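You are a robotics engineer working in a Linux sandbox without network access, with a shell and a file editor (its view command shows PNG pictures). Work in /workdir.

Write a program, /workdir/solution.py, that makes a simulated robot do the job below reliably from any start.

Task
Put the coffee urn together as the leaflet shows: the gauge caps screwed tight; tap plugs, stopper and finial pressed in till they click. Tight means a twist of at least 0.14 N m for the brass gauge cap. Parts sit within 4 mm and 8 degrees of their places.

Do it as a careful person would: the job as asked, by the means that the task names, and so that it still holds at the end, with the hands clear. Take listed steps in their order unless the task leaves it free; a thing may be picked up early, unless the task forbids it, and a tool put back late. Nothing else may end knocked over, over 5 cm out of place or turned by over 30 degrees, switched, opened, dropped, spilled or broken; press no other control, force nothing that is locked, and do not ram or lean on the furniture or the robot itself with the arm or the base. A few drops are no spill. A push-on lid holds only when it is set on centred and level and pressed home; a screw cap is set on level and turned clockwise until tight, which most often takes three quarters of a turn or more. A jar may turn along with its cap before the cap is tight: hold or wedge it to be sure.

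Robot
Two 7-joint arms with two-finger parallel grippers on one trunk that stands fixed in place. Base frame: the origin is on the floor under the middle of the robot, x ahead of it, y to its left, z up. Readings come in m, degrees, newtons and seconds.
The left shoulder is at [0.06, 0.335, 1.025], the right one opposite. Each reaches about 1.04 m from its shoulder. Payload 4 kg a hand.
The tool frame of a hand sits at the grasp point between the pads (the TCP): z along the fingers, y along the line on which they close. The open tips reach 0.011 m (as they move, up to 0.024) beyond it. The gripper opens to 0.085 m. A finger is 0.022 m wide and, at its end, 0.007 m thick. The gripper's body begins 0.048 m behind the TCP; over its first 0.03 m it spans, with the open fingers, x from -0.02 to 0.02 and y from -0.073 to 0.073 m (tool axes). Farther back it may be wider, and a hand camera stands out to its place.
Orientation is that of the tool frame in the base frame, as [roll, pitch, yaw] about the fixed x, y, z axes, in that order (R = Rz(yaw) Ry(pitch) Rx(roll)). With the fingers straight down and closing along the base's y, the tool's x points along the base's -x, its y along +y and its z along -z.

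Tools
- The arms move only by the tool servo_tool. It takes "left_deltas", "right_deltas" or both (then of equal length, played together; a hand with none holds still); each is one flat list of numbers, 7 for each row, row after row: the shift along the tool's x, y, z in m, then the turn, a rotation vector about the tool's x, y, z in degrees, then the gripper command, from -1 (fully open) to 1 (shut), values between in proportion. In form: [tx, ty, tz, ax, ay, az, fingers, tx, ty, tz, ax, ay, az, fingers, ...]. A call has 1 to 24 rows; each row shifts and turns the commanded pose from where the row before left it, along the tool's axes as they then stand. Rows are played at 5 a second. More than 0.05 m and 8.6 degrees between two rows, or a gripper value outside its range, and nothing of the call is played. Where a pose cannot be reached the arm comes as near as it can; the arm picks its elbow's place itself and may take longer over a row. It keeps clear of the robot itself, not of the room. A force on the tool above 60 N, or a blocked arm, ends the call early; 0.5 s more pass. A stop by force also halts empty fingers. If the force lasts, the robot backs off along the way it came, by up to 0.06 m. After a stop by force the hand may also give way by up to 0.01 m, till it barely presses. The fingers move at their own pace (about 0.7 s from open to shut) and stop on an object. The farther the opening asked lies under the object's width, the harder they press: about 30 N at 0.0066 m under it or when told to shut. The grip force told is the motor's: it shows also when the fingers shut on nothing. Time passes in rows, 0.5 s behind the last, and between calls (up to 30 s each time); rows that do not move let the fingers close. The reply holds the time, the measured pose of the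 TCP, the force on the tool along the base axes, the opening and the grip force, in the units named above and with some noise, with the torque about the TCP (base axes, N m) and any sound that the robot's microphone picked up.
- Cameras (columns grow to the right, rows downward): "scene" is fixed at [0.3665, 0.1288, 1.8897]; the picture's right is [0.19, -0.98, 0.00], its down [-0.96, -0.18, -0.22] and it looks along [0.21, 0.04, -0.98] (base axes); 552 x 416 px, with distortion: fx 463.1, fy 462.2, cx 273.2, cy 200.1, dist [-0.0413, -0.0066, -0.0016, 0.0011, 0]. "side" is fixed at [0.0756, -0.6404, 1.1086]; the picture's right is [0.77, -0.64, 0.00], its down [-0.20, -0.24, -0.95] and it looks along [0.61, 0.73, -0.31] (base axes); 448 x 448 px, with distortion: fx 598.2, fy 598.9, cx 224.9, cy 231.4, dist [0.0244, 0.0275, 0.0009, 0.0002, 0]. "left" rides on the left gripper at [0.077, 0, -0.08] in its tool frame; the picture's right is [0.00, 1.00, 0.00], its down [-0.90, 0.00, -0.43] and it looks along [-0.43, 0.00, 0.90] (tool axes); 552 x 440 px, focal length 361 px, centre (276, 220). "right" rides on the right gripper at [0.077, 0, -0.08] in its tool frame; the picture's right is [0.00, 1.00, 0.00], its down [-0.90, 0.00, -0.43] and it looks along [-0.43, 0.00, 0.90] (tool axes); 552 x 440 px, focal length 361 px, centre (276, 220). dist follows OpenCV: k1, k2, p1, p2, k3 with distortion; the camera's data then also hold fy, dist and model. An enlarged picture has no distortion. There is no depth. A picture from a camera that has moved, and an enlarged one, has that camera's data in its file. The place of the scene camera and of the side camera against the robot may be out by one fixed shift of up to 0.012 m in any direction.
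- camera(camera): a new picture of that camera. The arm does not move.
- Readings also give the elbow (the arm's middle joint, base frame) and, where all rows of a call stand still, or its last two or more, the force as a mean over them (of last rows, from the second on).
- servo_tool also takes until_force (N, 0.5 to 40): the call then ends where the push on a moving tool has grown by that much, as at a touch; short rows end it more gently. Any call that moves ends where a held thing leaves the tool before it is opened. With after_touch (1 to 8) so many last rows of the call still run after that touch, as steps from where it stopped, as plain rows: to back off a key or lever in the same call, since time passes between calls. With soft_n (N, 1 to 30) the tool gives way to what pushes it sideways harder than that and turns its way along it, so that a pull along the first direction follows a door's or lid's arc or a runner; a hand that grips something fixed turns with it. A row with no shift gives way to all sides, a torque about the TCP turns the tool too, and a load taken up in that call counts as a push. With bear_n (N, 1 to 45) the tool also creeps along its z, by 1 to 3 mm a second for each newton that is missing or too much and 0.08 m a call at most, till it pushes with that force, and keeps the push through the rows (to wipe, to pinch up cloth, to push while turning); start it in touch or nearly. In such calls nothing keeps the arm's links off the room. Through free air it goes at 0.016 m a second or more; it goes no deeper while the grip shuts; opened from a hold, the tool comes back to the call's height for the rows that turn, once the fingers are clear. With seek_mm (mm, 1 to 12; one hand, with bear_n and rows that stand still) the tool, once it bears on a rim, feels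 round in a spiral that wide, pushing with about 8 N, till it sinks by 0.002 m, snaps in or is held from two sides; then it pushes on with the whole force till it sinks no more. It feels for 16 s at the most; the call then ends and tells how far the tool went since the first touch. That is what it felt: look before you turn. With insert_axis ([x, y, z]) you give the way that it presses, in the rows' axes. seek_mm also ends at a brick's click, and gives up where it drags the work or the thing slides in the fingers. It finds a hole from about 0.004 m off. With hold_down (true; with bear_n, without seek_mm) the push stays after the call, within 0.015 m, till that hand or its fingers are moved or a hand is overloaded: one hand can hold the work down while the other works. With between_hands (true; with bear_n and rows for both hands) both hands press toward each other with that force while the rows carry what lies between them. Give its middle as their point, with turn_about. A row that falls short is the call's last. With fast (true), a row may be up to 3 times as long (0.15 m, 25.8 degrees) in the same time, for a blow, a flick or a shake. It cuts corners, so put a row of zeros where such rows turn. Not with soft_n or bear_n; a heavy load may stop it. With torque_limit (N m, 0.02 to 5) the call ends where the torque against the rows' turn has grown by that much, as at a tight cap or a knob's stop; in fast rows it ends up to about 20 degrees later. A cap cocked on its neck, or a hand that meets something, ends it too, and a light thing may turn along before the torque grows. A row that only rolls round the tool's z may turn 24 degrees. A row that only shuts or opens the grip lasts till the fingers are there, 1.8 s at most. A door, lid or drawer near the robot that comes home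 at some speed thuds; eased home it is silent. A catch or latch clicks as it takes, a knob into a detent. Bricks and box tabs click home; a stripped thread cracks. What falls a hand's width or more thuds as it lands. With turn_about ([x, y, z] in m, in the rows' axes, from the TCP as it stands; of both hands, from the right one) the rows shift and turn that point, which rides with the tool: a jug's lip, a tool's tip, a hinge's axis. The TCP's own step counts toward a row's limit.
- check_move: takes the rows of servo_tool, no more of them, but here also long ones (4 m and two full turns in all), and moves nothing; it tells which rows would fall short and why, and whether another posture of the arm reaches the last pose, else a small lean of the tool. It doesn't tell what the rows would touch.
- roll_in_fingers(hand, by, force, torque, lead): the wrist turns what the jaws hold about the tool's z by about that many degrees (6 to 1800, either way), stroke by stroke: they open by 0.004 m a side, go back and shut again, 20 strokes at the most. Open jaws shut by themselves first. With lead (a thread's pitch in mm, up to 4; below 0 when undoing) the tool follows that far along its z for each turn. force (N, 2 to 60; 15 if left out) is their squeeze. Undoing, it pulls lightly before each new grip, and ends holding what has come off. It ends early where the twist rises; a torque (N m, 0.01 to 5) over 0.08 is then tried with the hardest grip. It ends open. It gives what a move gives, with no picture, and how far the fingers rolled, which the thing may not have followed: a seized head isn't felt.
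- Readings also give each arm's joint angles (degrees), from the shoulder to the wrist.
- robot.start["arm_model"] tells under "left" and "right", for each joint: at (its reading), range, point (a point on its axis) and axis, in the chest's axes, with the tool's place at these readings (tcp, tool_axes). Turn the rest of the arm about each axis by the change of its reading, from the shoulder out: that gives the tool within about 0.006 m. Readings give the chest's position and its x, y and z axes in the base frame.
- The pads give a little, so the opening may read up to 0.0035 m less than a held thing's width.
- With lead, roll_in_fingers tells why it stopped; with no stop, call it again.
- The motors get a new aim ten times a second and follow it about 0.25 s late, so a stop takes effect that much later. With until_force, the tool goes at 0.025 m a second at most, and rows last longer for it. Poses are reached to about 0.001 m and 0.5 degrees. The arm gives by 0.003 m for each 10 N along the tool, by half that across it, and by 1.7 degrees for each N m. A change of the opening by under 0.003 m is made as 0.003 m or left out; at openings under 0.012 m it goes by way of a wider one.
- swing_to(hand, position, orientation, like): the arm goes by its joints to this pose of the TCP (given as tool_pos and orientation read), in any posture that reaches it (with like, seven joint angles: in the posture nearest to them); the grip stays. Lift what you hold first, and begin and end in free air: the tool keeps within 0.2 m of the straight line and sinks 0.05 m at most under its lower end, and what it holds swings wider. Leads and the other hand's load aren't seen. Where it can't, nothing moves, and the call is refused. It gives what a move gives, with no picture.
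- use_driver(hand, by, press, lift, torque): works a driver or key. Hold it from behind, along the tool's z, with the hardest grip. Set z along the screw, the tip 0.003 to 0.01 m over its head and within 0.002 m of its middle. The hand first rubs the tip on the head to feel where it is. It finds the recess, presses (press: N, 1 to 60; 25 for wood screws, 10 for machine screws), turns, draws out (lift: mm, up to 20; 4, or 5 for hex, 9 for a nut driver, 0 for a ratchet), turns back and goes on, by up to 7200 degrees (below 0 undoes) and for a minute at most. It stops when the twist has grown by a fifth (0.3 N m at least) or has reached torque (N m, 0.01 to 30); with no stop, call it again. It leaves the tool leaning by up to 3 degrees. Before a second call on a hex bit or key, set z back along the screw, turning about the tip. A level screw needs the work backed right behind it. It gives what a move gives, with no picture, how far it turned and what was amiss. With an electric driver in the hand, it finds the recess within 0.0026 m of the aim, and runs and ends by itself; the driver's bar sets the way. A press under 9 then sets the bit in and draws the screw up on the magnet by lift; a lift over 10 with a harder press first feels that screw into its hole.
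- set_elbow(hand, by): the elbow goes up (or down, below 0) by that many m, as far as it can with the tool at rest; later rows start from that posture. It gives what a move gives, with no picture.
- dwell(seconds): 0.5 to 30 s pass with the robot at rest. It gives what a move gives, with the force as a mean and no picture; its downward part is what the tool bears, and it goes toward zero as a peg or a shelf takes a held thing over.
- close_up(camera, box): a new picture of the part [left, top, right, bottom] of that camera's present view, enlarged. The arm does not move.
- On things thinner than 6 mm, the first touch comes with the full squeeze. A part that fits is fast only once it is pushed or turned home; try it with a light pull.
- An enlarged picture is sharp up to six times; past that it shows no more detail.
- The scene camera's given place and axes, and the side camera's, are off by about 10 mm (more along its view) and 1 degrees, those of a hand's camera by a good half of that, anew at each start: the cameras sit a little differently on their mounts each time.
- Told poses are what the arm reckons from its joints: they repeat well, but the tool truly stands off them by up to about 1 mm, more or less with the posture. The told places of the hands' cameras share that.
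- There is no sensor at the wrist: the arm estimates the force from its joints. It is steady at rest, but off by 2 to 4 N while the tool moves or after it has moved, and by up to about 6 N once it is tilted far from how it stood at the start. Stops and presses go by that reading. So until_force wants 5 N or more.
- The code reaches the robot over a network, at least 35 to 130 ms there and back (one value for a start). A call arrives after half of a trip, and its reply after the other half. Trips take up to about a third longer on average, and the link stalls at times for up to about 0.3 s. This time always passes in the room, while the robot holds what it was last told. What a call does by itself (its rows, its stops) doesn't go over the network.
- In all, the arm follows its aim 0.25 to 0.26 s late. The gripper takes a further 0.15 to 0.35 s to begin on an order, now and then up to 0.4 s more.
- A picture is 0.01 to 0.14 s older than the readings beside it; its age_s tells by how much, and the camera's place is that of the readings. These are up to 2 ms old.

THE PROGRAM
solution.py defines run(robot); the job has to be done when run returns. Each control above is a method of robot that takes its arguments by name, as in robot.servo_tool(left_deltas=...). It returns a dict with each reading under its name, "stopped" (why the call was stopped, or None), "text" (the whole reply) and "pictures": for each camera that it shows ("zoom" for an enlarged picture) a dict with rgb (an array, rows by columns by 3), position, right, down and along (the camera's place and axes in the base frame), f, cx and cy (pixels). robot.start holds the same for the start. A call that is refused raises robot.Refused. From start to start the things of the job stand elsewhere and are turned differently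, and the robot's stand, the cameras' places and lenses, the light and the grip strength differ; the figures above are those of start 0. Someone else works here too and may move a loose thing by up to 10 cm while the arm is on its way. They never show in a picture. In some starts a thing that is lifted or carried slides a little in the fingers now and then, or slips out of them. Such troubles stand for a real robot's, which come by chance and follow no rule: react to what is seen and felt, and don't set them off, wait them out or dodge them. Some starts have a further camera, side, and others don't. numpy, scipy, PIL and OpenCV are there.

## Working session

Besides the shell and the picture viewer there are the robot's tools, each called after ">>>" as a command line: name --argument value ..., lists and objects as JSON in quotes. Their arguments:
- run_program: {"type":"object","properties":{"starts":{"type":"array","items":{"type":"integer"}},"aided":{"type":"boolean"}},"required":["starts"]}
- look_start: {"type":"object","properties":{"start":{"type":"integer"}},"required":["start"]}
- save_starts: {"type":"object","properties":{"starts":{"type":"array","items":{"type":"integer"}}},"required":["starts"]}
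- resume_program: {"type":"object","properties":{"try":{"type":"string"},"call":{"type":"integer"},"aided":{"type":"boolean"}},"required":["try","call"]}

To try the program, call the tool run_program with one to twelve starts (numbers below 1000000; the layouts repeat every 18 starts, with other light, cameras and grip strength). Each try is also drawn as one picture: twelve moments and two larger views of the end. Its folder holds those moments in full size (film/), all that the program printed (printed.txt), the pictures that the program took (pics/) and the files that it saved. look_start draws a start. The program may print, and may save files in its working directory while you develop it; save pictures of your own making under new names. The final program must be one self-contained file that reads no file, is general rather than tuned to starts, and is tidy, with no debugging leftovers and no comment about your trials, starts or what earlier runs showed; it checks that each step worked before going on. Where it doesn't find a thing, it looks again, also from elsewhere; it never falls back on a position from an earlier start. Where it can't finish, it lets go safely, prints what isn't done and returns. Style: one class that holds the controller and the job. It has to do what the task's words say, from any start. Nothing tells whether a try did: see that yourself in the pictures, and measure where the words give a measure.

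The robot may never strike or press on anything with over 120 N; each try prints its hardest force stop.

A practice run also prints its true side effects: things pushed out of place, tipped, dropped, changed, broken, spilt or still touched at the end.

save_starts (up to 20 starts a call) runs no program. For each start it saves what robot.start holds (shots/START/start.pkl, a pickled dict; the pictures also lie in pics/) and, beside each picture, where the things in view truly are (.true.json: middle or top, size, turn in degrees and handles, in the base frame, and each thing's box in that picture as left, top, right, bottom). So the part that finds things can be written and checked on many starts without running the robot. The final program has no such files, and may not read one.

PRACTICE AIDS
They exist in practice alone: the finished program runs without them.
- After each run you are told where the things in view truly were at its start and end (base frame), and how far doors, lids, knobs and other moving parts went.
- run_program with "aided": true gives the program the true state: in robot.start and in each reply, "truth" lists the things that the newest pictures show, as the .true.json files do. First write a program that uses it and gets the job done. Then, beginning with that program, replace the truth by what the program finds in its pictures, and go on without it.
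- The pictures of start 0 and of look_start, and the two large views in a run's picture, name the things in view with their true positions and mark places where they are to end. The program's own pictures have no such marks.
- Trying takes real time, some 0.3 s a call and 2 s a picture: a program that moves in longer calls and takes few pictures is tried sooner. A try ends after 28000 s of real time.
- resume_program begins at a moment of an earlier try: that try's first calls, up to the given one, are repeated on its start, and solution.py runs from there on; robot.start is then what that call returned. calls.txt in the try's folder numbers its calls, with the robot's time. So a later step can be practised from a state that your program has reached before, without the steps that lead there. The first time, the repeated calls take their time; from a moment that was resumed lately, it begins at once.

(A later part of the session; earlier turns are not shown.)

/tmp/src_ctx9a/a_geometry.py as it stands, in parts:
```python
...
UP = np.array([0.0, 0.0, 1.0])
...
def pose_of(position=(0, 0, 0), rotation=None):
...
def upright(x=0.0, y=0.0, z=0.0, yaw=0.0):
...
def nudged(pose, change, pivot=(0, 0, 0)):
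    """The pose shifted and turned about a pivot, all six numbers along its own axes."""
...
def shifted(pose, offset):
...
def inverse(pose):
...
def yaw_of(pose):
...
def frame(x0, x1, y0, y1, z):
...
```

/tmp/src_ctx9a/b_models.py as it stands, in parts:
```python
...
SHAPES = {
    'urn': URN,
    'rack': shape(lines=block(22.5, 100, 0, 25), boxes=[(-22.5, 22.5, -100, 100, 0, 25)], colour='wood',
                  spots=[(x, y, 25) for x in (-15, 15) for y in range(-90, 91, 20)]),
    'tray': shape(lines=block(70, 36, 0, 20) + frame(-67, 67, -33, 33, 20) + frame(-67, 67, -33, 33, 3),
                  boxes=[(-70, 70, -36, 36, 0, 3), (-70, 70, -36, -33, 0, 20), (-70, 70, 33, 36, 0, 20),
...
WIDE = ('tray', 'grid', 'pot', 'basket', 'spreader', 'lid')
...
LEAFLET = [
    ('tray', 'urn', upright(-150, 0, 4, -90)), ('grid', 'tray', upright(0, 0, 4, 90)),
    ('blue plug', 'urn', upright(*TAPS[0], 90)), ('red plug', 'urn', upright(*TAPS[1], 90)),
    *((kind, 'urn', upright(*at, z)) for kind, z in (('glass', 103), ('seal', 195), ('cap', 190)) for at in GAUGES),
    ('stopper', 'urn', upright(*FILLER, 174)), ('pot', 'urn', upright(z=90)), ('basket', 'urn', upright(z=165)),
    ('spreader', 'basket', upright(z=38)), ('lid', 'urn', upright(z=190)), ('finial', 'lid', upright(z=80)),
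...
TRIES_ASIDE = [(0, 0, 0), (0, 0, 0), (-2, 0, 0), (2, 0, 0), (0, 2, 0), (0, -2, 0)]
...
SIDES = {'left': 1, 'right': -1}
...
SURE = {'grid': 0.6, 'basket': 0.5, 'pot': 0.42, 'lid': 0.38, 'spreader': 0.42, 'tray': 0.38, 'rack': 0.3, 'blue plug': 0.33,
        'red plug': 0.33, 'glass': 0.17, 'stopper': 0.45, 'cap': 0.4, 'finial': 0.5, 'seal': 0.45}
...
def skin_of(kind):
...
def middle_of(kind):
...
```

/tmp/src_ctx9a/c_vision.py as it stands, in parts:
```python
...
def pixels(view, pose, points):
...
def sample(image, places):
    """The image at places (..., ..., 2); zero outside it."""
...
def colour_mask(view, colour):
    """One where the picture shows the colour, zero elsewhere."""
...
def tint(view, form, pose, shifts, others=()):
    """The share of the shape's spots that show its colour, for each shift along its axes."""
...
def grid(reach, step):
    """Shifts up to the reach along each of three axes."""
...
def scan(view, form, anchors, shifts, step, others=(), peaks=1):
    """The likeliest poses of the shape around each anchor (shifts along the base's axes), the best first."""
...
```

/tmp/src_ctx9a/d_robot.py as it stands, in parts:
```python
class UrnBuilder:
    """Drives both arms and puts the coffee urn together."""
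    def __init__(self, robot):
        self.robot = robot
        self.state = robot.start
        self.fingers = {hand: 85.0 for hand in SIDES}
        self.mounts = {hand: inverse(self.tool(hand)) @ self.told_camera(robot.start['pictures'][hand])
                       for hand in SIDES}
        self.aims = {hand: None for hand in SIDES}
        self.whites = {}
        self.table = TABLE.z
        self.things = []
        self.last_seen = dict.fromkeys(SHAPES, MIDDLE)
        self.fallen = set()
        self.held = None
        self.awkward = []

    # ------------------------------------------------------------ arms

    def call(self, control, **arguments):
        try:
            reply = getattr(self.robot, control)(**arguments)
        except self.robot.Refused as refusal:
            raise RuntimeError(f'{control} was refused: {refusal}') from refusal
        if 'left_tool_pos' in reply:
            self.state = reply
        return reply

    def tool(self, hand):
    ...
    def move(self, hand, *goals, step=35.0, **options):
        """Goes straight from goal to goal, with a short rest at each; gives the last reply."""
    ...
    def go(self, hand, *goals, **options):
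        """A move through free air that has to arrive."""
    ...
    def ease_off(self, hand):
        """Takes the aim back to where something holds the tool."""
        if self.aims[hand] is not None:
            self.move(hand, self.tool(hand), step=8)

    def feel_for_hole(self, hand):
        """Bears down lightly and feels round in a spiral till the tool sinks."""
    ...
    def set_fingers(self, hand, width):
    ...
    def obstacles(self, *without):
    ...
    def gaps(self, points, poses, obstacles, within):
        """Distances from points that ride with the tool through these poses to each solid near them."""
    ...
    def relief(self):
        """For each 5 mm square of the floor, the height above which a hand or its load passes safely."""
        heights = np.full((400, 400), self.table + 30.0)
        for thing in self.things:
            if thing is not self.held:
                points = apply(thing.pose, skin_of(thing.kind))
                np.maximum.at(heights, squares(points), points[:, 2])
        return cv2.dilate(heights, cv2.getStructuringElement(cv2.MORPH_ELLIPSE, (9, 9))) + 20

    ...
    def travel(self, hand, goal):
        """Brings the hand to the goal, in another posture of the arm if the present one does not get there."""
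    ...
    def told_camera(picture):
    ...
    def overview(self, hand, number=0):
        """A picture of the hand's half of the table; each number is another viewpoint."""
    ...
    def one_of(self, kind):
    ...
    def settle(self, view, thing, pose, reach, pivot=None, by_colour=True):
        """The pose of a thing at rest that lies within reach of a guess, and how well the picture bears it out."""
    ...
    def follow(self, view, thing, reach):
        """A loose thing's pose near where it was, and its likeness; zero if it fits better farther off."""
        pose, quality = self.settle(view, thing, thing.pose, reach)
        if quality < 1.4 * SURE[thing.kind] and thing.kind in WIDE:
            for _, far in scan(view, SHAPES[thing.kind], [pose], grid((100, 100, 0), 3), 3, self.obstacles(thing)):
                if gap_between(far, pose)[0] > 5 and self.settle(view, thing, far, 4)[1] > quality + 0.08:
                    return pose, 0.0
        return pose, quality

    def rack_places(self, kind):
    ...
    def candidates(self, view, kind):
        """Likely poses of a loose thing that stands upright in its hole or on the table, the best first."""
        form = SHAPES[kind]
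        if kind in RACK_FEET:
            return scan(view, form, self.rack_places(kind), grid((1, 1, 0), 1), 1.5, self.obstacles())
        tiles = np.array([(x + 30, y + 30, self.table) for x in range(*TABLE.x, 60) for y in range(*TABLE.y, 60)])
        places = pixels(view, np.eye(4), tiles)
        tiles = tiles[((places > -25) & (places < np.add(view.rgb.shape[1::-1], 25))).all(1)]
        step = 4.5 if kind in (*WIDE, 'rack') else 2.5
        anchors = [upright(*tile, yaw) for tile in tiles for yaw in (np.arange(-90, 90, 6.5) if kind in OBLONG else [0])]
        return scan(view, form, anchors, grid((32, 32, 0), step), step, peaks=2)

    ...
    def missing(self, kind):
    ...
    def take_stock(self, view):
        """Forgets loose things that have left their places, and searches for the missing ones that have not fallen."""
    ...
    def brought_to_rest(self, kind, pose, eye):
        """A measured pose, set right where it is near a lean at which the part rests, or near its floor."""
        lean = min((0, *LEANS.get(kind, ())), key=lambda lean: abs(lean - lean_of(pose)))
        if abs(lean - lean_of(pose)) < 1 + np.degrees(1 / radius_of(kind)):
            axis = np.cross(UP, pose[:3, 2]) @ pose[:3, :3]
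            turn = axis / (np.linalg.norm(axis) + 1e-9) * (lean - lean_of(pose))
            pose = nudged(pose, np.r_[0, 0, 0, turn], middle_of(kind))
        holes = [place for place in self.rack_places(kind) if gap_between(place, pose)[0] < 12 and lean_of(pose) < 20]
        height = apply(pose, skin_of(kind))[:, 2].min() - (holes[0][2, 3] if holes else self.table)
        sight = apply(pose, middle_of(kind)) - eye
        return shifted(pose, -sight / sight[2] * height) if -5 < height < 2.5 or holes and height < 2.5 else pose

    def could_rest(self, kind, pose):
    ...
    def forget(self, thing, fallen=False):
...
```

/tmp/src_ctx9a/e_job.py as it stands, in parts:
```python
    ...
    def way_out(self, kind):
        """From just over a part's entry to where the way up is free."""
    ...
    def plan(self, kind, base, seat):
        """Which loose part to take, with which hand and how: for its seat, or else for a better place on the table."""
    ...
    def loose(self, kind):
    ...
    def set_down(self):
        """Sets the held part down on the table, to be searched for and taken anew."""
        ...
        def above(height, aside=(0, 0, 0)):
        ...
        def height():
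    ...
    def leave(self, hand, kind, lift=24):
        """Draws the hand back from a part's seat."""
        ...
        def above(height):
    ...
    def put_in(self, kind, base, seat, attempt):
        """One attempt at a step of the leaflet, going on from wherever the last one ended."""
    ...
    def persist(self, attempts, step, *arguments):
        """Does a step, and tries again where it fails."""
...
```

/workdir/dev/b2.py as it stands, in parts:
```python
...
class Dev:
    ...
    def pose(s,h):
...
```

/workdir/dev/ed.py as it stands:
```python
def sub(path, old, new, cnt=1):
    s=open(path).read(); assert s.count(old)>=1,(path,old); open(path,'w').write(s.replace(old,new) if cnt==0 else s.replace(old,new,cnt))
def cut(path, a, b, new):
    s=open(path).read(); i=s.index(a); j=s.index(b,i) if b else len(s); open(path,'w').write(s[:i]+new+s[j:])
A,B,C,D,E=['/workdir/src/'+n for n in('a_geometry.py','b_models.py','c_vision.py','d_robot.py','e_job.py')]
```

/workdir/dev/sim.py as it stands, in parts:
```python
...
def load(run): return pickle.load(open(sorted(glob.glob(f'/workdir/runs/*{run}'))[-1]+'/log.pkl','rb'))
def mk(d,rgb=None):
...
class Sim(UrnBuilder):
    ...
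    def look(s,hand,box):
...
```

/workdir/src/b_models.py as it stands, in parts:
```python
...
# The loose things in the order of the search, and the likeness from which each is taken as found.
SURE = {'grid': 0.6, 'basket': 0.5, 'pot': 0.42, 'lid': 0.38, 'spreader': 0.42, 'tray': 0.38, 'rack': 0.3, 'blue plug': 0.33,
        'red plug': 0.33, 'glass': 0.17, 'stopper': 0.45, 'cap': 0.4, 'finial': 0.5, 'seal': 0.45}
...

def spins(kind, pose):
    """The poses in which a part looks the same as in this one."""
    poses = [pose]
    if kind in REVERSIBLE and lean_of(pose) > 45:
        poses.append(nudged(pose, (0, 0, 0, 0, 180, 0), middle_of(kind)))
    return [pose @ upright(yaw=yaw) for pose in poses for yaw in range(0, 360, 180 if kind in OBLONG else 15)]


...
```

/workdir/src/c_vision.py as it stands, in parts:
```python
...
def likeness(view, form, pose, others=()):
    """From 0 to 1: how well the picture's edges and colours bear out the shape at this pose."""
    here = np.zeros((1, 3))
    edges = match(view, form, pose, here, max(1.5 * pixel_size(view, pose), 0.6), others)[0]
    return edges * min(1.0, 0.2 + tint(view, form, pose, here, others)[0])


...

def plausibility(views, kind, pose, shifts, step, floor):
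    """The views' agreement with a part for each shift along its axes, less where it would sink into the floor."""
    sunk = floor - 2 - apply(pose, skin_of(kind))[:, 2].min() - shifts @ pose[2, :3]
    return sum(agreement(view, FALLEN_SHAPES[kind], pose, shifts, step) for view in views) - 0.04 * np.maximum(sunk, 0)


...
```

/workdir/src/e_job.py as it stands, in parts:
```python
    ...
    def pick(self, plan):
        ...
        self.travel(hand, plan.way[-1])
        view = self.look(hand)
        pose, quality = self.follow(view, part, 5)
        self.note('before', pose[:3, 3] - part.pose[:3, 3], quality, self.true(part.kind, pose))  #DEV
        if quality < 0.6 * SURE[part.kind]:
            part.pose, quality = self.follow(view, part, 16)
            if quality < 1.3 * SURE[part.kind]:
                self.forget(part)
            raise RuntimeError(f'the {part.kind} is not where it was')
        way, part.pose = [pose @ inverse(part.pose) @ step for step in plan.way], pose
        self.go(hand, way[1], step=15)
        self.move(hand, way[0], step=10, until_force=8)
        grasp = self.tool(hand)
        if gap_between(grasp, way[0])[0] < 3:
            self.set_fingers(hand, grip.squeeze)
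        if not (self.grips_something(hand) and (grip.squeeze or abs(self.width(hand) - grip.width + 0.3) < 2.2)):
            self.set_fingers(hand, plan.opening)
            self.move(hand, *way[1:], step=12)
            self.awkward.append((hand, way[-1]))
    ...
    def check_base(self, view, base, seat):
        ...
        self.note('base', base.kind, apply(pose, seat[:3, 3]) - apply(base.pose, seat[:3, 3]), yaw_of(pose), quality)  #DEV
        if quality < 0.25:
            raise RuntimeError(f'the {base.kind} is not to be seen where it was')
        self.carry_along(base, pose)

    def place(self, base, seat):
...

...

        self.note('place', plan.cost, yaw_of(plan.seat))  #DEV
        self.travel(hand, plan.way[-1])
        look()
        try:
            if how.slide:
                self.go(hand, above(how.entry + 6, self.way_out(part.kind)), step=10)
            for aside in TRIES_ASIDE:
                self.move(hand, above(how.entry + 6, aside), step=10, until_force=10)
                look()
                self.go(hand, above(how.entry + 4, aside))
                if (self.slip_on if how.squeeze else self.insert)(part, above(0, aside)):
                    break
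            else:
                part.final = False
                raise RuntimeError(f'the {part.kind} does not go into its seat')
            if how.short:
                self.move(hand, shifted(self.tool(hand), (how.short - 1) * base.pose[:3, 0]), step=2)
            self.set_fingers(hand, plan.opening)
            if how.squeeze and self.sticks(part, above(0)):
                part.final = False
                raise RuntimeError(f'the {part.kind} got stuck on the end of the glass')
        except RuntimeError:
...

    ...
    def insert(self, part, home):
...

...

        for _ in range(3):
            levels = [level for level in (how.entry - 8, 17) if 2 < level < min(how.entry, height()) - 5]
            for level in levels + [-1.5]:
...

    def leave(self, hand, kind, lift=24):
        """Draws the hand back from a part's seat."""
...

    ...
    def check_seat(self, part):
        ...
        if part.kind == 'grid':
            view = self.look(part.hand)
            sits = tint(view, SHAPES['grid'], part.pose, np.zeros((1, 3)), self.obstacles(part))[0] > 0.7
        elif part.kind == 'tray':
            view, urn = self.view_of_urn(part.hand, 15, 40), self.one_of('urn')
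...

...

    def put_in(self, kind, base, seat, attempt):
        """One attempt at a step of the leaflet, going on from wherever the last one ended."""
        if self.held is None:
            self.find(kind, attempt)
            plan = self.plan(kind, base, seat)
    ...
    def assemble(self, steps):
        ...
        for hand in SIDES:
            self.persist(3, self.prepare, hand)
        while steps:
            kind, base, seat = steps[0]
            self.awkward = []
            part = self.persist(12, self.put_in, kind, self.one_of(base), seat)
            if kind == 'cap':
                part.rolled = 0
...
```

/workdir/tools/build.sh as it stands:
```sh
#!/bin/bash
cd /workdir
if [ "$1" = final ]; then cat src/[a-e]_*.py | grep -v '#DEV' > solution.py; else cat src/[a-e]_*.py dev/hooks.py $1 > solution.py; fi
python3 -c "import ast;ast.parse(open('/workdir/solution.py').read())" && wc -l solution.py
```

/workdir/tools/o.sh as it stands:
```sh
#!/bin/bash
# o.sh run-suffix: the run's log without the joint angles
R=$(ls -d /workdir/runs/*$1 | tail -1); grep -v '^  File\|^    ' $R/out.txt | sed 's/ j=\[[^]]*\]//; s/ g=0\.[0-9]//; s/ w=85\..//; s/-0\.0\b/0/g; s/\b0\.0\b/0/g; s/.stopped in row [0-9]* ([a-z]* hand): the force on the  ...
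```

```bash
cd /workdir; python3 - <<'E'
exec(open('/workdir/dev/ed.py').read())
# clicks
sub(D,"""        self.held = None
        self.awkward = []
""","""        self.held = None
        self.clicked = False
        self.awkward = []
""")
sub(D,"""        if 'left_tool_pos' in reply:
            self.state = reply
""","""        if 'left_tool_pos' in reply:
            self.state = reply
        self.clicked |= 'snap' in reply['text']
""")
sub(D,'''        """Takes the aim back to where something holds the tool."""
        if self.aims[hand] is not None:
            self.move(hand, self.tool(hand), step=8)
''','''        """Takes the aim back to the height at which something holds the tool."""
        aim = self.aims[hand]
        if aim is not None:
            self.move(hand, shifted(aim, UP * (self.tool(hand) - aim)[2, 3]), step=8)
''')
cut(E,"""        for _ in range(3):
            levels =""","""    def leave(""",'''        self.clicked = False
        for _ in range(3):
            levels = [level for level in (how.entry - 8, 17) if 2 < level < min(how.entry, height()) - 5]
            for level in levels + [-1.5]:
                if self.move(hand, shifted(home, UP * level), step=8, until_force=8)['stopped']:
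                    break
            self.note('height', height(), self.true(part.kind, self.tool(hand) @ part.in_hand))  #DEV
            before = height()
            if before < (7 if how.clicks else 3) or self.clicked or how.slide or part.kind == 'glass' and before > 85:
                break
            self.feel_for_hole(hand)
            if height() > before - 1.5:
                break
            home[:2, 3] = self.tool(hand)[:2, 3]
        # A part that has slid down or sagged in the fingers arrives early.
        arrived = height() < (3.5 if part.kind in WIDE and part.kind != 'tray' else min(how.entry - 1, 12))
        for force in (22, 36):
            if arrived and how.clicks and not self.clicked:
                self.move(hand, shifted(home, -UP * 28), step=4, until_force=force)
        self.ease_off(hand)
        return self.clicked if how.clicks else arrived

''')
cut(E,"""        self.note('place', plan.cost""","""            self.set_fingers(hand, plan.opening)
            if how.squeeze and""",'''        self.note('place', plan.cost, yaw_of(plan.seat))  #DEV
        self.travel(hand, plan.way[-1])
        look()
        outside = self.way_out(part.kind) * (how.slide > 0)
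        try:
            if how.slide:
                self.go(hand, above(how.entry + 6, outside), step=10)
            for aside in TRIES_ASIDE:
                self.go(hand, above(how.entry + 6, aside + 0.6 * outside), step=10, until_force=10)
                look()
                self.go(hand, above(how.entry + 4, aside), step=10, until_force=10)
                if (self.slip_on if how.squeeze else self.insert)(part, above(0, aside)):
                    break
                self.move(hand, above(how.entry + 6, aside), step=10, until_force=10)
                self.aims[hand] = None
            else:
                part.final = False
                raise RuntimeError(f'the {part.kind} does not go into its seat')
            if how.short:
                self.move(hand, shifted(self.tool(hand), (how.short + 1.5) * base.pose[:3, 0]), step=2, until_force=6)
''')
# grid check
sub(E,"""            view = self.look(part.hand)
            sits = tint(view, SHAPES['grid'], part.pose, np.zeros((1, 3)), self.obstacles(part))[0] > 0.7
""","""            view, tray = self.look(part.hand), self.one_of('tray')
            sits = grid_sits(view, tray.pose, part.pose, self.obstacles(part, tray))
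""")
sub(C,"""def plausibility(""",'''def grid_sits(view, tray, pose, others):
    """Whether the black grid shows at this pose, with the tray's bright rim uncovered on all four sides of it."""
    black, shifts = colour_mask(view, 'black'), grid((2, 2, 0), 0.5)[:, None]
    covered = [sample(black, pixels(view, tray, np.linspace(*side, 16)[4:-4] + shifts)).mean(1).min()
               for side in frame(-68.5, 68.5, -34.5, 34.5, 20)]
    print('   rims', covered, tint(view, SHAPES['grid'], pose, np.zeros((1, 3)), others)[0])  #DEV
    return max(covered) < 0.6 and tint(view, SHAPES['grid'], pose, np.zeros((1, 3)), others)[0] > 0.7


def plausibility(''')
# glass
sub(C,"min(1.0, 0.2 + tint(view, form, pose, here, others)[0])","min(1.0, 0.1 + 1.3 * tint(view, form, pose, here, others)[0])")
sub(D,"""            return scan(view, form, self.rack_places(kind), grid((1, 1, 0), 1), 1.5, self.obstacles())
""","""            shifts, others = grid((1, 1, 0), 1), self.obstacles()
            found = [(tint(view, form, place, shifts, others).max(), place) for place in self.rack_places(kind)]
            return sorted(found, key=lambda item: -item[0])
""")
sub(D,"thing.kind in WIDE:\n            for _, far","thing.kind in (*WIDE, 'rack'):\n            for _, far")
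sub(B,"'rack': 0.3,","'rack': 0.38,")
sub(D,"""        heights = np.full((400, 400), self.table + 30.0)
""","""        unseen = [skin_of(kind)[:, 2].max() for kind in SURE if self.missing(kind)]
        heights = np.full((400, 400), self.table + max([30.0, *unseen]))
""")
sub(E,"""            self.persist(3, self.prepare, hand)
""","""            self.persist(3, self.prepare, hand)
        for hand, number in itertools.product(reversed(SIDES), (2, 1)):
            if any(self.missing(kind) for kind in SURE):
                self.take_stock(self.overview(hand, number))
""")
# cap flip
sub(E,"""            raise RuntimeError(f'the {part.kind} is not where it was')
""","""            raise RuntimeError(f'the {part.kind} is not where it was')
        if part.kind == 'cap':
            reverse, rival = self.settle(view, part, flipped('cap', pose), 2)
            if rival > quality + 0.08:
                part.pose = reverse
                raise RuntimeError('the cap lies the other way round')
""")
sub(B,"""        poses.append(nudged(pose, (0, 0, 0, 0, 180, 0), middle_of(kind)))""","""        poses.append(flipped(kind, pose))""")
sub(B,"""def spins(kind, pose):""","""def flipped(kind, pose):
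    return nudged(pose, (0, 0, 0, 0, 180, 0), middle_of(kind))


def spins(kind, pose):""")
# lift out of supports
sub(D,"""        return shifted(pose, -sight / sight[2] * height) if -5 < height < 2.5 or holes and height < 2.5 else pose
""","""        if -5 < height < 2.5 or holes and height < 2.5:
            return shifted(pose, -sight / sight[2] * height)
        raised = (shifted(pose, sight / sight[2] * rise) for rise in np.arange(0, 4.1, 0.5))
        return next((each for each in raised if self.gaps(skin_of(kind), [each], self.obstacles(), 1).min() > -0.3), pose)
""")
sub(E,"self.persist(12, self.put_in","self.persist(16, self.put_in")
E
cat > dev/gr2.py <<'E'
exec(open('/workdir/dev/sim.py').read())
for n,d in pickle.load(open('/tmp/grids.pkl','rb')):
    v=mk(d); s=UrnBuilder.__new__(UrnBuilder); s.things=d['things']; s.held=None
    g,t=s.one_of('grid'),s.one_of('tray')
    print(n,grid_sits(v,t.pose,g.pose,s.obstacles(g,t)))
    if n=='053_start125':
        import json
        j=json.load(open('/workdir/runs/052_start125/pics/181_left.json'))
        cam=UrnBuilder.told_camera(j); d0=[x for x in load('053_start125') if x['hand']=='left'][0]
        E_=pose_of((77,0,-80),np.array([[0,1,0],[-.9,0,-.43],[-.43,0,.9]]).T); u,_,w=np.linalg.svd(E_[:3,:3]); E_[:3,:3]=u@w
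        v=mk({**d,'tool':cam@inverse(E_)},cv2.imread('/workdir/runs/052_start125/pics/181_left.png')[...,::-1].copy())
        tp,q=s.settle(v,t,upright(566,110,724,-90),4,by_colour=False); print('052',tp[:3,3],q,grid_sits(v,tp,tp@LEAFLET[1][2],s.obstacles(g,t)))
E
python3 dev/gr2.py
```

```text
   rims [np.float32(0.0), np.float32(0.0), np.float32(0.0), np.float32(0.015625)] 1.0
048_start15 True
   rims [np.float32(0.0), np.float32(0.0), np.float32(0.0), np.float32(0.0)] 0.921875
049_start112 True
   rims [np.float32(0.0), np.float32(0.0), np.float32(0.0), np.float32(0.05078125)] 1.0
049_start113 True
   rims [np.float32(0.0), np.float32(0.0), np.float32(0.0), np.float32(0.0)] 1.0
049_start114 True
   rims [np.float32(0.0), np.float32(0.0), np.float32(0.0), np.float32(0.15625)] 1.0
049_start115 True
   rims [np.float32(0.0), np.float32(0.0), np.float32(0.0), np.float32(0.0)] 1.0
050_start117 True
   rims [np.float32(0.0), np.float32(0.0), np.float32(0.0), np.float32(0.0)] 1.0
051_start119 True
   rims [np.float32(0.0), np.float32(0.0), np.float32(0.0), np.float32(0.01953125)] 1.0
051_start120 True
   rims [np.float32(0.0), np.float32(0.0), np.float32(0.0), np.float32(0.0)] 1.0
051_start121 True
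   rims [np.float32(0.0), np.float32(0.0), np.float32(0.0), np.float32(0.0)] 0.9572266
051_start122 True
   rims [np.float32(0.0), np.float32(0.0), np.float32(0.0), np.float32(0.0)] 1.0
053_start123 True
   rims [np.float32(0.0), np.float32(0.0), np.float32(0.0), np.float32(0.0715332)] 1.0
053_start124 True
   rims [np.float32(0.875), np.float32(1.0), np.float32(0.0), np.float32(0.25390625)] 1.0
053_start125 False
   rims [np.float32(0.0), np.float32(0.0), np.float32(0.0), np.float32(1.0)] 1.0
052 [565.85 111.64 723.69] 0.6056232027871385 False
```

```bash
cd /workdir; python3 - <<'E'
import re,glob,collections
S=collections.defaultdict(list)
for d in sorted(glob.glob('/workdir/runs/0[4-5]*')):
    if int(d.split('/')[-1][:3])<45: continue
    try: T=open(d+'/out.txt').read()
    except: continue
    for k,q in re.findall(r'   base (\w+) \[.*?\] [\d.-]+ ([\d.-]+)',T): S[k].append((float(q),d[-12:]))
for k,v in S.items(): print(k,len(v),sorted(v)[:7])
E
tools/o.sh 053_start125 | grep 'base tray'
```

```text
urn 527 [(0.46, '/048_start16'), (0.55, '/045_start13'), (0.55, '/045_start13'), (0.56, '/045_start13'), (0.58, '050_start118'), (0.59, '049_start112'), (0.59, '049_start113')]
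tray 28 [(0.29, '053_start125'), (0.31, '053_start125'), (0.31, '053_start125'), (0.66, '051_start122'), (0.66, '053_start125'), (0.67, '051_start119'), (0.69, '053_start123')]
basket 46 [(0.57, '051_start122'), (0.59, '/045_start14'), (0.59, '053_start124'), (0.59, 's/047_start0'), (0.6, '/047_start15'), (0.6, '/048_start15'), (0.6, '049_start112')]
lid 44 [(0.53, '050_start117'), (0.57, '/045_start13'), (0.58, '051_start122'), (0.58, '051_start122'), (0.6, '050_start117'), (0.61, '/047_start16'), (0.61, '049_start113')]
   base tray [-1.5 3.0 -0.6] 89.98 0.66
   base tray [-2.7 -0.2 -0.1] 89.77 0.29
   base tray [-2.9 1.5 -0.2] 89.77 0.31
   base tray [0.3 0.3 0] 88.69 0.31
```

```bash
cd /workdir; python3 - <<'E'
exec(open('/workdir/dev/ed.py').read())
sub(E,"""        if quality < 0.25:
            raise RuntimeError(f'the {base.kind} is not to be seen where it was')
""","""        if quality < 0.38:
            if base.kind != 'urn':
                self.forget(base, fallen=True)
            raise RuntimeError(f'the {base.kind} is not to be seen where it was')
""")
sub(E,'''    def put_in(self, kind, base, seat, attempt):
        """One attempt at a step of the leaflet, going on from wherever the last one ended."""
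        if self.held is None:
''','''    def put_in(self, kind, base_kind, seat, attempt):
        """One attempt at a step of the leaflet, going on from wherever the last one ended."""
        if self.missing(base_kind) or self.loose(base_kind):
            if self.held:
                self.set_down()
            self.persist(8, self.put_in, *next(step for step in LEAFLET if step[0] == base_kind))
        base = self.one_of(base_kind)
        if self.held is None:
''')
sub(E,"""            kind, base, seat = steps[0]
            self.awkward = []
            part = self.persist(16, self.put_in, kind, self.one_of(base), seat)
            if kind == 'cap':""","""            self.awkward = []
            part = self.persist(16, self.put_in, *steps[0])
            if part.kind == 'cap':""")
E
cat dev/drop.py; tools/build.sh
```

```text
# ---- forced drops
import random
DROPS={}
FUSE=(3,22)
_call3=UrnBuilder.call
def _call4(self,control,**k):
    part=self.held
    if control=='servo_tool' and part is not None and DROPS.get(part.kind) and 'until_force' not in k and 'bear_n' not in k:
        h=part.hand; key=h+'_deltas'
        if key in k:
            rows=np.array(k[key]).reshape(-1,7)
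            if not hasattr(part,'fuse'): part.fuse=self.rng.randint(*FUSE)
            if np.abs(rows[:,:3]).max()>1e-4:
                if part.fuse<len(rows):
                    DROPS[part.kind]-=1; i=part.fuse; del part.fuse
                    rows=rows[:i+3].copy(); rows[max(i-1,0):,6]=1-(max(self.width(h),part.grip.width)+4)/42.5
                    rows=np.r_[rows,[[0]*6+[rows[-1,6]]]]
                    _call3(self,control,**{key:rows[:24].ravel().tolist()})
                    r=_call3(self,control,**{key:[0.]*6+[1-self.fingers[h]/42.5]})
                    self.note('!','forced drop',part.kind,self.tool(h)[:3,3])
                    return {**r,'stopped':'the held thing left the tool'}
                part.fuse-=len(rows)
    return _call3(self,control,**k)
UrnBuilder.call=_call4
_init=UrnBuilder.__init__
def _init2(self,robot):
    _init(self,robot); self.rng=random.Random(int(abs(robot.start['left_tool_pos'][0]*1e5)+np.asarray(robot.start['pictures']['left']['rgb']).sum()))
UrnBuilder.__init__=_init2
_persist=UrnBuilder.persist
def _persist2(self,attempts,step,*a):
    try: return _persist(self,attempts,step,*a)
    except Exception as e:
        if step.__name__!='put_in' or not isinstance(e,(RuntimeError,LookupError)) or isinstance(e,(KeyError,IndexError)): raise
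        print('GAVE UP',a[0],e)
        for t in self.truth:
            if t['name']==NAMES[a[0]]: print('TRUE',t['name'],t['centre'],t['tilt'],t['yaw'])
        if self.held: self.withdraw(self.held.hand,0)
        self.held=None
        self.skip=True
        return SimpleNamespace(kind='none')
UrnBuilder.persist=_persist2
_tighten=UrnBuilder.tighten
UrnBuilder.tighten=lambda self,cap,attempt: None
1855 solution.py
```

>>> run_program --starts '[125,123,127,128]'

```text
start 125: the program ran to its end; ended at 925 s after 527 calls; force stops 0; side effects: none; picture: runs/055_start125/film.png
truly, at the start (base frame, m): inner coffee pot middle [0.778, 0.317, 0.78], turned -91.0 degrees; brass filter basket middle [0.716, 0.493, 0.75], turned -61.0 degrees; water spreader middle [0.554, 0.478, 0.733], turned -76.0 degrees; domed urn lid middle [0.843, -0.197, 0.765], turned -110.0 degrees; urn drip tray middle [0.542, 0.325, 0.73], turned -88.0 degrees; black drip grid middle [0.643, 0.31, 0.734], turned -90.0 degrees; gauge glass middle [0.644, -0.06, 0.777], turned -89.0 degrees; orange gauge seal middle [0.596, -0.133, 0.724], turned -88.0 degrees; gauge glass middle [0.645, -0.107, 0.777], turned -89.0 degrees; orange gauge seal middle [0.583, -0.041, 0.724], turned -83.0 degrees; brass finial middle [0.707, -0.066, 0.738], turned -97.0 degrees; brass gauge cap middle [0.551, -0.138, 0.734], turned -97.0 degrees; blue tap plug middle [0.646, -0.157, 0.748], turned -89.0 degrees; brass gauge cap middle [0.561, -0.2, 0.734], turned -113.0 degrees; red tap plug middle [0.647, -0.213, 0.748], turned -89.0 degrees; black filler stopper middle [0.661, -0.293, 0.734], turned -103.0 degrees
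truly, at the end (base frame, m): inner coffee pot middle [0.718, 0.108, 0.87], turned -112.0 degrees; brass filter basket middle [0.718, 0.109, 0.915], turned -91.0 degrees; water spreader middle [0.717, 0.108, 0.936], turned -106.0 degrees; domed urn lid middle [0.717, 0.11, 0.955], turned -100.0 degrees; urn drip tray middle [0.566, 0.11, 0.734], turned -90.0 degrees; black drip grid middle [0.567, 0.11, 0.742], turned -90.0 degrees; gauge glass middle [0.623, 0.07, 0.875], turned -90.0 degrees; orange gauge seal middle [0.623, 0.07, 0.919], turned -60.0 degrees; gauge glass middle [0.623, 0.149, 0.875], turned -66.0 degrees; orange gauge seal middle [0.623, 0.149, 0.919], turned -84.0 degrees; brass finial middle [0.717, 0.11, 1.009], turned -131.0 degrees; brass gauge cap middle [0.623, 0.07, 0.92], turned -81.0 degrees; blue tap plug middle [0.567, 0.15, 0.831], turned -90.0 degrees; brass gauge cap middle [0.623, 0.15, 0.92], turned -98.0 degrees; red tap plug middle [0.567, 0.07, 0.831], turned -87.0 degrees; black filler stopper middle [0.717, 0.011, 0.908], turned -29.0 degrees
Trying again: the fingers did not get round the finial.
The coffee urn is put together.
spent {'servo_tool': (291, 310), 'swing_to': (13, 22), 'check_move': (66, 22), 'camera': (127, 61), 'close_up': (26, 22), 'roll_in_fingers': (4, 149)} 752 cpu 121

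start 123: the program ran to its end; ended at 896 s after 505 calls; force stops 0; side effects: none; picture: runs/055_start123/film.png
truly, at the start (base frame, m): inner coffee pot middle [0.762, 0.296, 0.78], turned -89.0 degrees; brass filter basket middle [0.718, 0.487, 0.75], turned -88.0 degrees; water spreader middle [0.587, 0.495, 0.733], turned -108.0 degrees; domed urn lid middle [0.851, -0.157, 0.765], turned -94.0 degrees; urn drip tray middle [0.534, 0.289, 0.73], turned -89.0 degrees; black drip grid middle [0.631, 0.282, 0.734], turned -95.0 degrees; gauge glass middle [0.652, -0.136, 0.777], turned -91.0 degrees; orange gauge seal middle [0.559, -0.052, 0.724], turned -97.0 degrees; gauge glass middle [0.652, -0.183, 0.777], turned -91.0 degrees; orange gauge seal middle [0.508, -0.052, 0.724], turned -81.0 degrees; brass finial middle [0.726, -0.089, 0.738], turned -55.0 degrees; brass gauge cap middle [0.608, -0.061, 0.734], turned -73.0 degrees; blue tap plug middle [0.651, -0.233, 0.748], turned -91.0 degrees; brass gauge cap middle [0.589, -0.175, 0.734], turned -110.0 degrees; red tap plug middle [0.65, -0.289, 0.748], turned -91.0 degrees; black filler stopper middle [0.521, -0.273, 0.734], turned -113.0 degrees
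truly, at the end (base frame, m): inner coffee pot middle [0.717, 0.11, 0.87], turned -105.0 degrees; brass filter basket middle [0.717, 0.109, 0.915], turned -117.0 degrees; water spreader middle [0.717, 0.109, 0.936], turned -138.0 degrees; domed urn lid middle [0.717, 0.11, 0.955], turned -77.0 degrees; urn drip tray middle [0.567, 0.111, 0.734], turned -90.0 degrees; black drip grid middle [0.567, 0.11, 0.742], turned -90.0 degrees; gauge glass middle [0.623, 0.069, 0.875], turned -75.0 degrees; orange gauge seal middle [0.623, 0.15, 0.919], turned -90.0 degrees; gauge glass middle [0.623, 0.149, 0.875], turned -60.0 degrees; orange gauge seal middle [0.623, 0.07, 0.919], turned -75.0 degrees; brass finial middle [0.717, 0.11, 1.009], turned -41.0 degrees; brass gauge cap middle [0.623, 0.07, 0.92], turned -58.0 degrees; blue tap plug middle [0.567, 0.15, 0.831], turned -90.0 degrees; brass gauge cap middle [0.623, 0.15, 0.92], turned -80.0 degrees; red tap plug middle [0.567, 0.07, 0.831], turned -90.0 degrees; black filler stopper middle [0.717, 0.011, 0.908], turned -97.0 degrees
The coffee urn is put together.
spent {'servo_tool': (283, 318), 'swing_to': (13, 19), 'check_move': (62, 22), 'camera': (123, 61), 'close_up': (20, 18), 'roll_in_fingers': (4, 150)} 744 cpu 112

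start 127: the program ran to its end; ended at 1031 s after 521 calls; force stops 0; side effects: none; picture: runs/055_start127/film.png
truly, at the start (base frame, m): inner coffee pot middle [0.876, 0.182, 0.78], turned -89.0 degrees; brass filter basket middle [0.776, 0.385, 0.75], turned -89.0 degrees; water spreader middle [0.655, 0.482, 0.733], turned -78.0 degrees; domed urn lid middle [0.763, -0.241, 0.765], turned -94.0 degrees; urn drip tray middle [0.542, 0.284, 0.73], turned -100.0 degrees; black drip grid middle [0.641, 0.293, 0.734], turned -91.0 degrees; gauge glass middle [0.639, -0.094, 0.777], turned -95.0 degrees; orange gauge seal middle [0.621, -0.035, 0.724], turned -85.0 degrees; gauge glass middle [0.635, -0.141, 0.777], turned -95.0 degrees; orange gauge seal middle [0.538, -0.106, 0.724], turned -99.0 degrees; brass finial middle [0.789, -0.045, 0.738], turned -83.0 degrees; brass gauge cap middle [0.547, -0.154, 0.734], turned -95.0 degrees; blue tap plug middle [0.631, -0.191, 0.748], turned -95.0 degrees; brass gauge cap middle [0.511, -0.222, 0.734], turned -93.0 degrees; red tap plug middle [0.626, -0.247, 0.748], turned -95.0 degrees; black filler stopper middle [0.554, -0.304, 0.734], turned -91.0 degrees
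truly, at the end (base frame, m): inner coffee pot middle [0.716, 0.11, 0.87], turned -104.0 degrees; brass filter basket middle [0.716, 0.109, 0.915], turned -103.0 degrees; water spreader middle [0.716, 0.109, 0.936], turned -109.0 degrees; domed urn lid middle [0.717, 0.11, 0.955], turned -76.0 degrees; urn drip tray middle [0.566, 0.108, 0.734], turned 90.0 degrees; black drip grid middle [0.566, 0.108, 0.742], turned -90.0 degrees; gauge glass middle [0.622, 0.15, 0.875], turned -75.0 degrees; orange gauge seal middle [0.623, 0.069, 0.919], turned -133.0 degrees; gauge glass middle [0.623, 0.07, 0.875], turned -100.0 degrees; orange gauge seal middle [0.622, 0.149, 0.919], turned -119.0 degrees; brass finial middle [0.717, 0.11, 1.009], turned -99.0 degrees; brass gauge cap middle [0.622, 0.149, 0.92], turned -62.0 degrees; blue tap plug middle [0.566, 0.149, 0.831], turned -90.0 degrees; brass gauge cap middle [0.623, 0.069, 0.92], turned -47.0 degrees; red tap plug middle [0.567, 0.069, 0.831], turned -89.0 degrees; black filler stopper middle [0.717, 0.011, 0.908], turned -61.0 degrees
The coffee urn is put together.
spent {'servo_tool': (291, 361), 'swing_to': (13, 23), 'check_move': (66, 27), 'camera': (127, 66), 'close_up': (20, 27), 'roll_in_fingers': (4, 152)} 882 cpu 180

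start 128: the program ran to its end; ended at 1828 s after 1207 calls; force stops 0; side effects: none; picture: runs/055_start128/film.png
truly, at the start (base frame, m): inner coffee pot middle [0.77, 0.292, 0.78], turned -79.0 degrees; brass filter basket middle [0.727, 0.445, 0.75], turned -88.0 degrees; water spreader middle [0.555, 0.441, 0.733], turned -91.0 degrees; domed urn lid middle [0.877, -0.219, 0.765], turned -84.0 degrees; urn drip tray middle [0.544, 0.302, 0.73], turned -88.0 degrees; black drip grid middle [0.646, 0.277, 0.734], turned -91.0 degrees; gauge glass middle [0.637, -0.046, 0.777], turned -85.0 degrees; orange gauge seal middle [0.564, -0.053, 0.724], turned -100.0 degrees; gauge glass middle [0.641, -0.093, 0.777], turned -85.0 degrees; orange gauge seal middle [0.504, -0.082, 0.724], turned -85.0 degrees; brass finial middle [0.714, -0.047, 0.738], turned -71.0 degrees; brass gauge cap middle [0.534, -0.146, 0.734], turned -122.0 degrees; blue tap plug middle [0.645, -0.143, 0.748], turned -85.0 degrees; brass gauge cap middle [0.518, -0.198, 0.734], turned -104.0 degrees; red tap plug middle [0.65, -0.198, 0.748], turned -85.0 degrees; black filler stopper middle [0.572, -0.202, 0.734], turned -105.0 degrees
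truly, at the end (base frame, m): inner coffee pot middle [0.716, 0.11, 0.87], turned -76.0 degrees; brass filter basket middle [0.718, 0.113, 0.915], turned -119.0 degrees; water spreader middle [0.622, 0.37, 0.733], turned 171.0 degrees; domed urn lid middle [0.877, -0.219, 0.765], turned -84.0 degrees; urn drip tray middle [0.566, 0.11, 0.734], turned -90.0 degrees; black drip grid middle [0.567, 0.111, 0.742], turned -90.0 degrees; gauge glass middle [0.623, 0.07, 0.875], turned -81.0 degrees; orange gauge seal middle [0.623, 0.15, 0.919], turned -120.0 degrees; gauge glass middle [0.623, 0.149, 0.875], turned -60.0 degrees; orange gauge seal middle [0.623, 0.07, 0.919], turned -148.0 degrees; brass finial middle [0.714, -0.047, 0.738], turned -71.0 degrees; brass gauge cap middle [0.623, 0.15, 0.92], turned -92.0 degrees; blue tap plug middle [0.567, 0.15, 0.831], turned -90.0 degrees; brass gauge cap middle [0.623, 0.07, 0.92], turned -74.0 degrees; red tap plug middle [0.567, 0.07, 0.831], turned -90.0 degrees; black filler stopper middle [0.717, 0.011, 0.908], turned -14.0 degrees
Trying again: the spreader has to be taken anew.
Trying again: the spreader does not sit as it should.
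Trying again: the spreader does not sit as it should.
Trying again: the basket is not to be seen where it was.
Trying again: there is no room to take the basket.
Trying again: there is no room to take the basket.
Trying again: there is no room to take the basket.
Trying again: there is no room to take the basket.
Trying again: there is no room to take the basket.
Traceback (most recent call last):
KeyboardInterrupt: time cap
spent {'servo_tool': (557, 580), 'swing_to': (18, 28), 'check_move': (173, 81), 'camera': (259, 130), 'close_up': (195, 107), 'dwell': (1, 0), 'roll_in_fingers': (4, 162)} 1501 cpu 373
```

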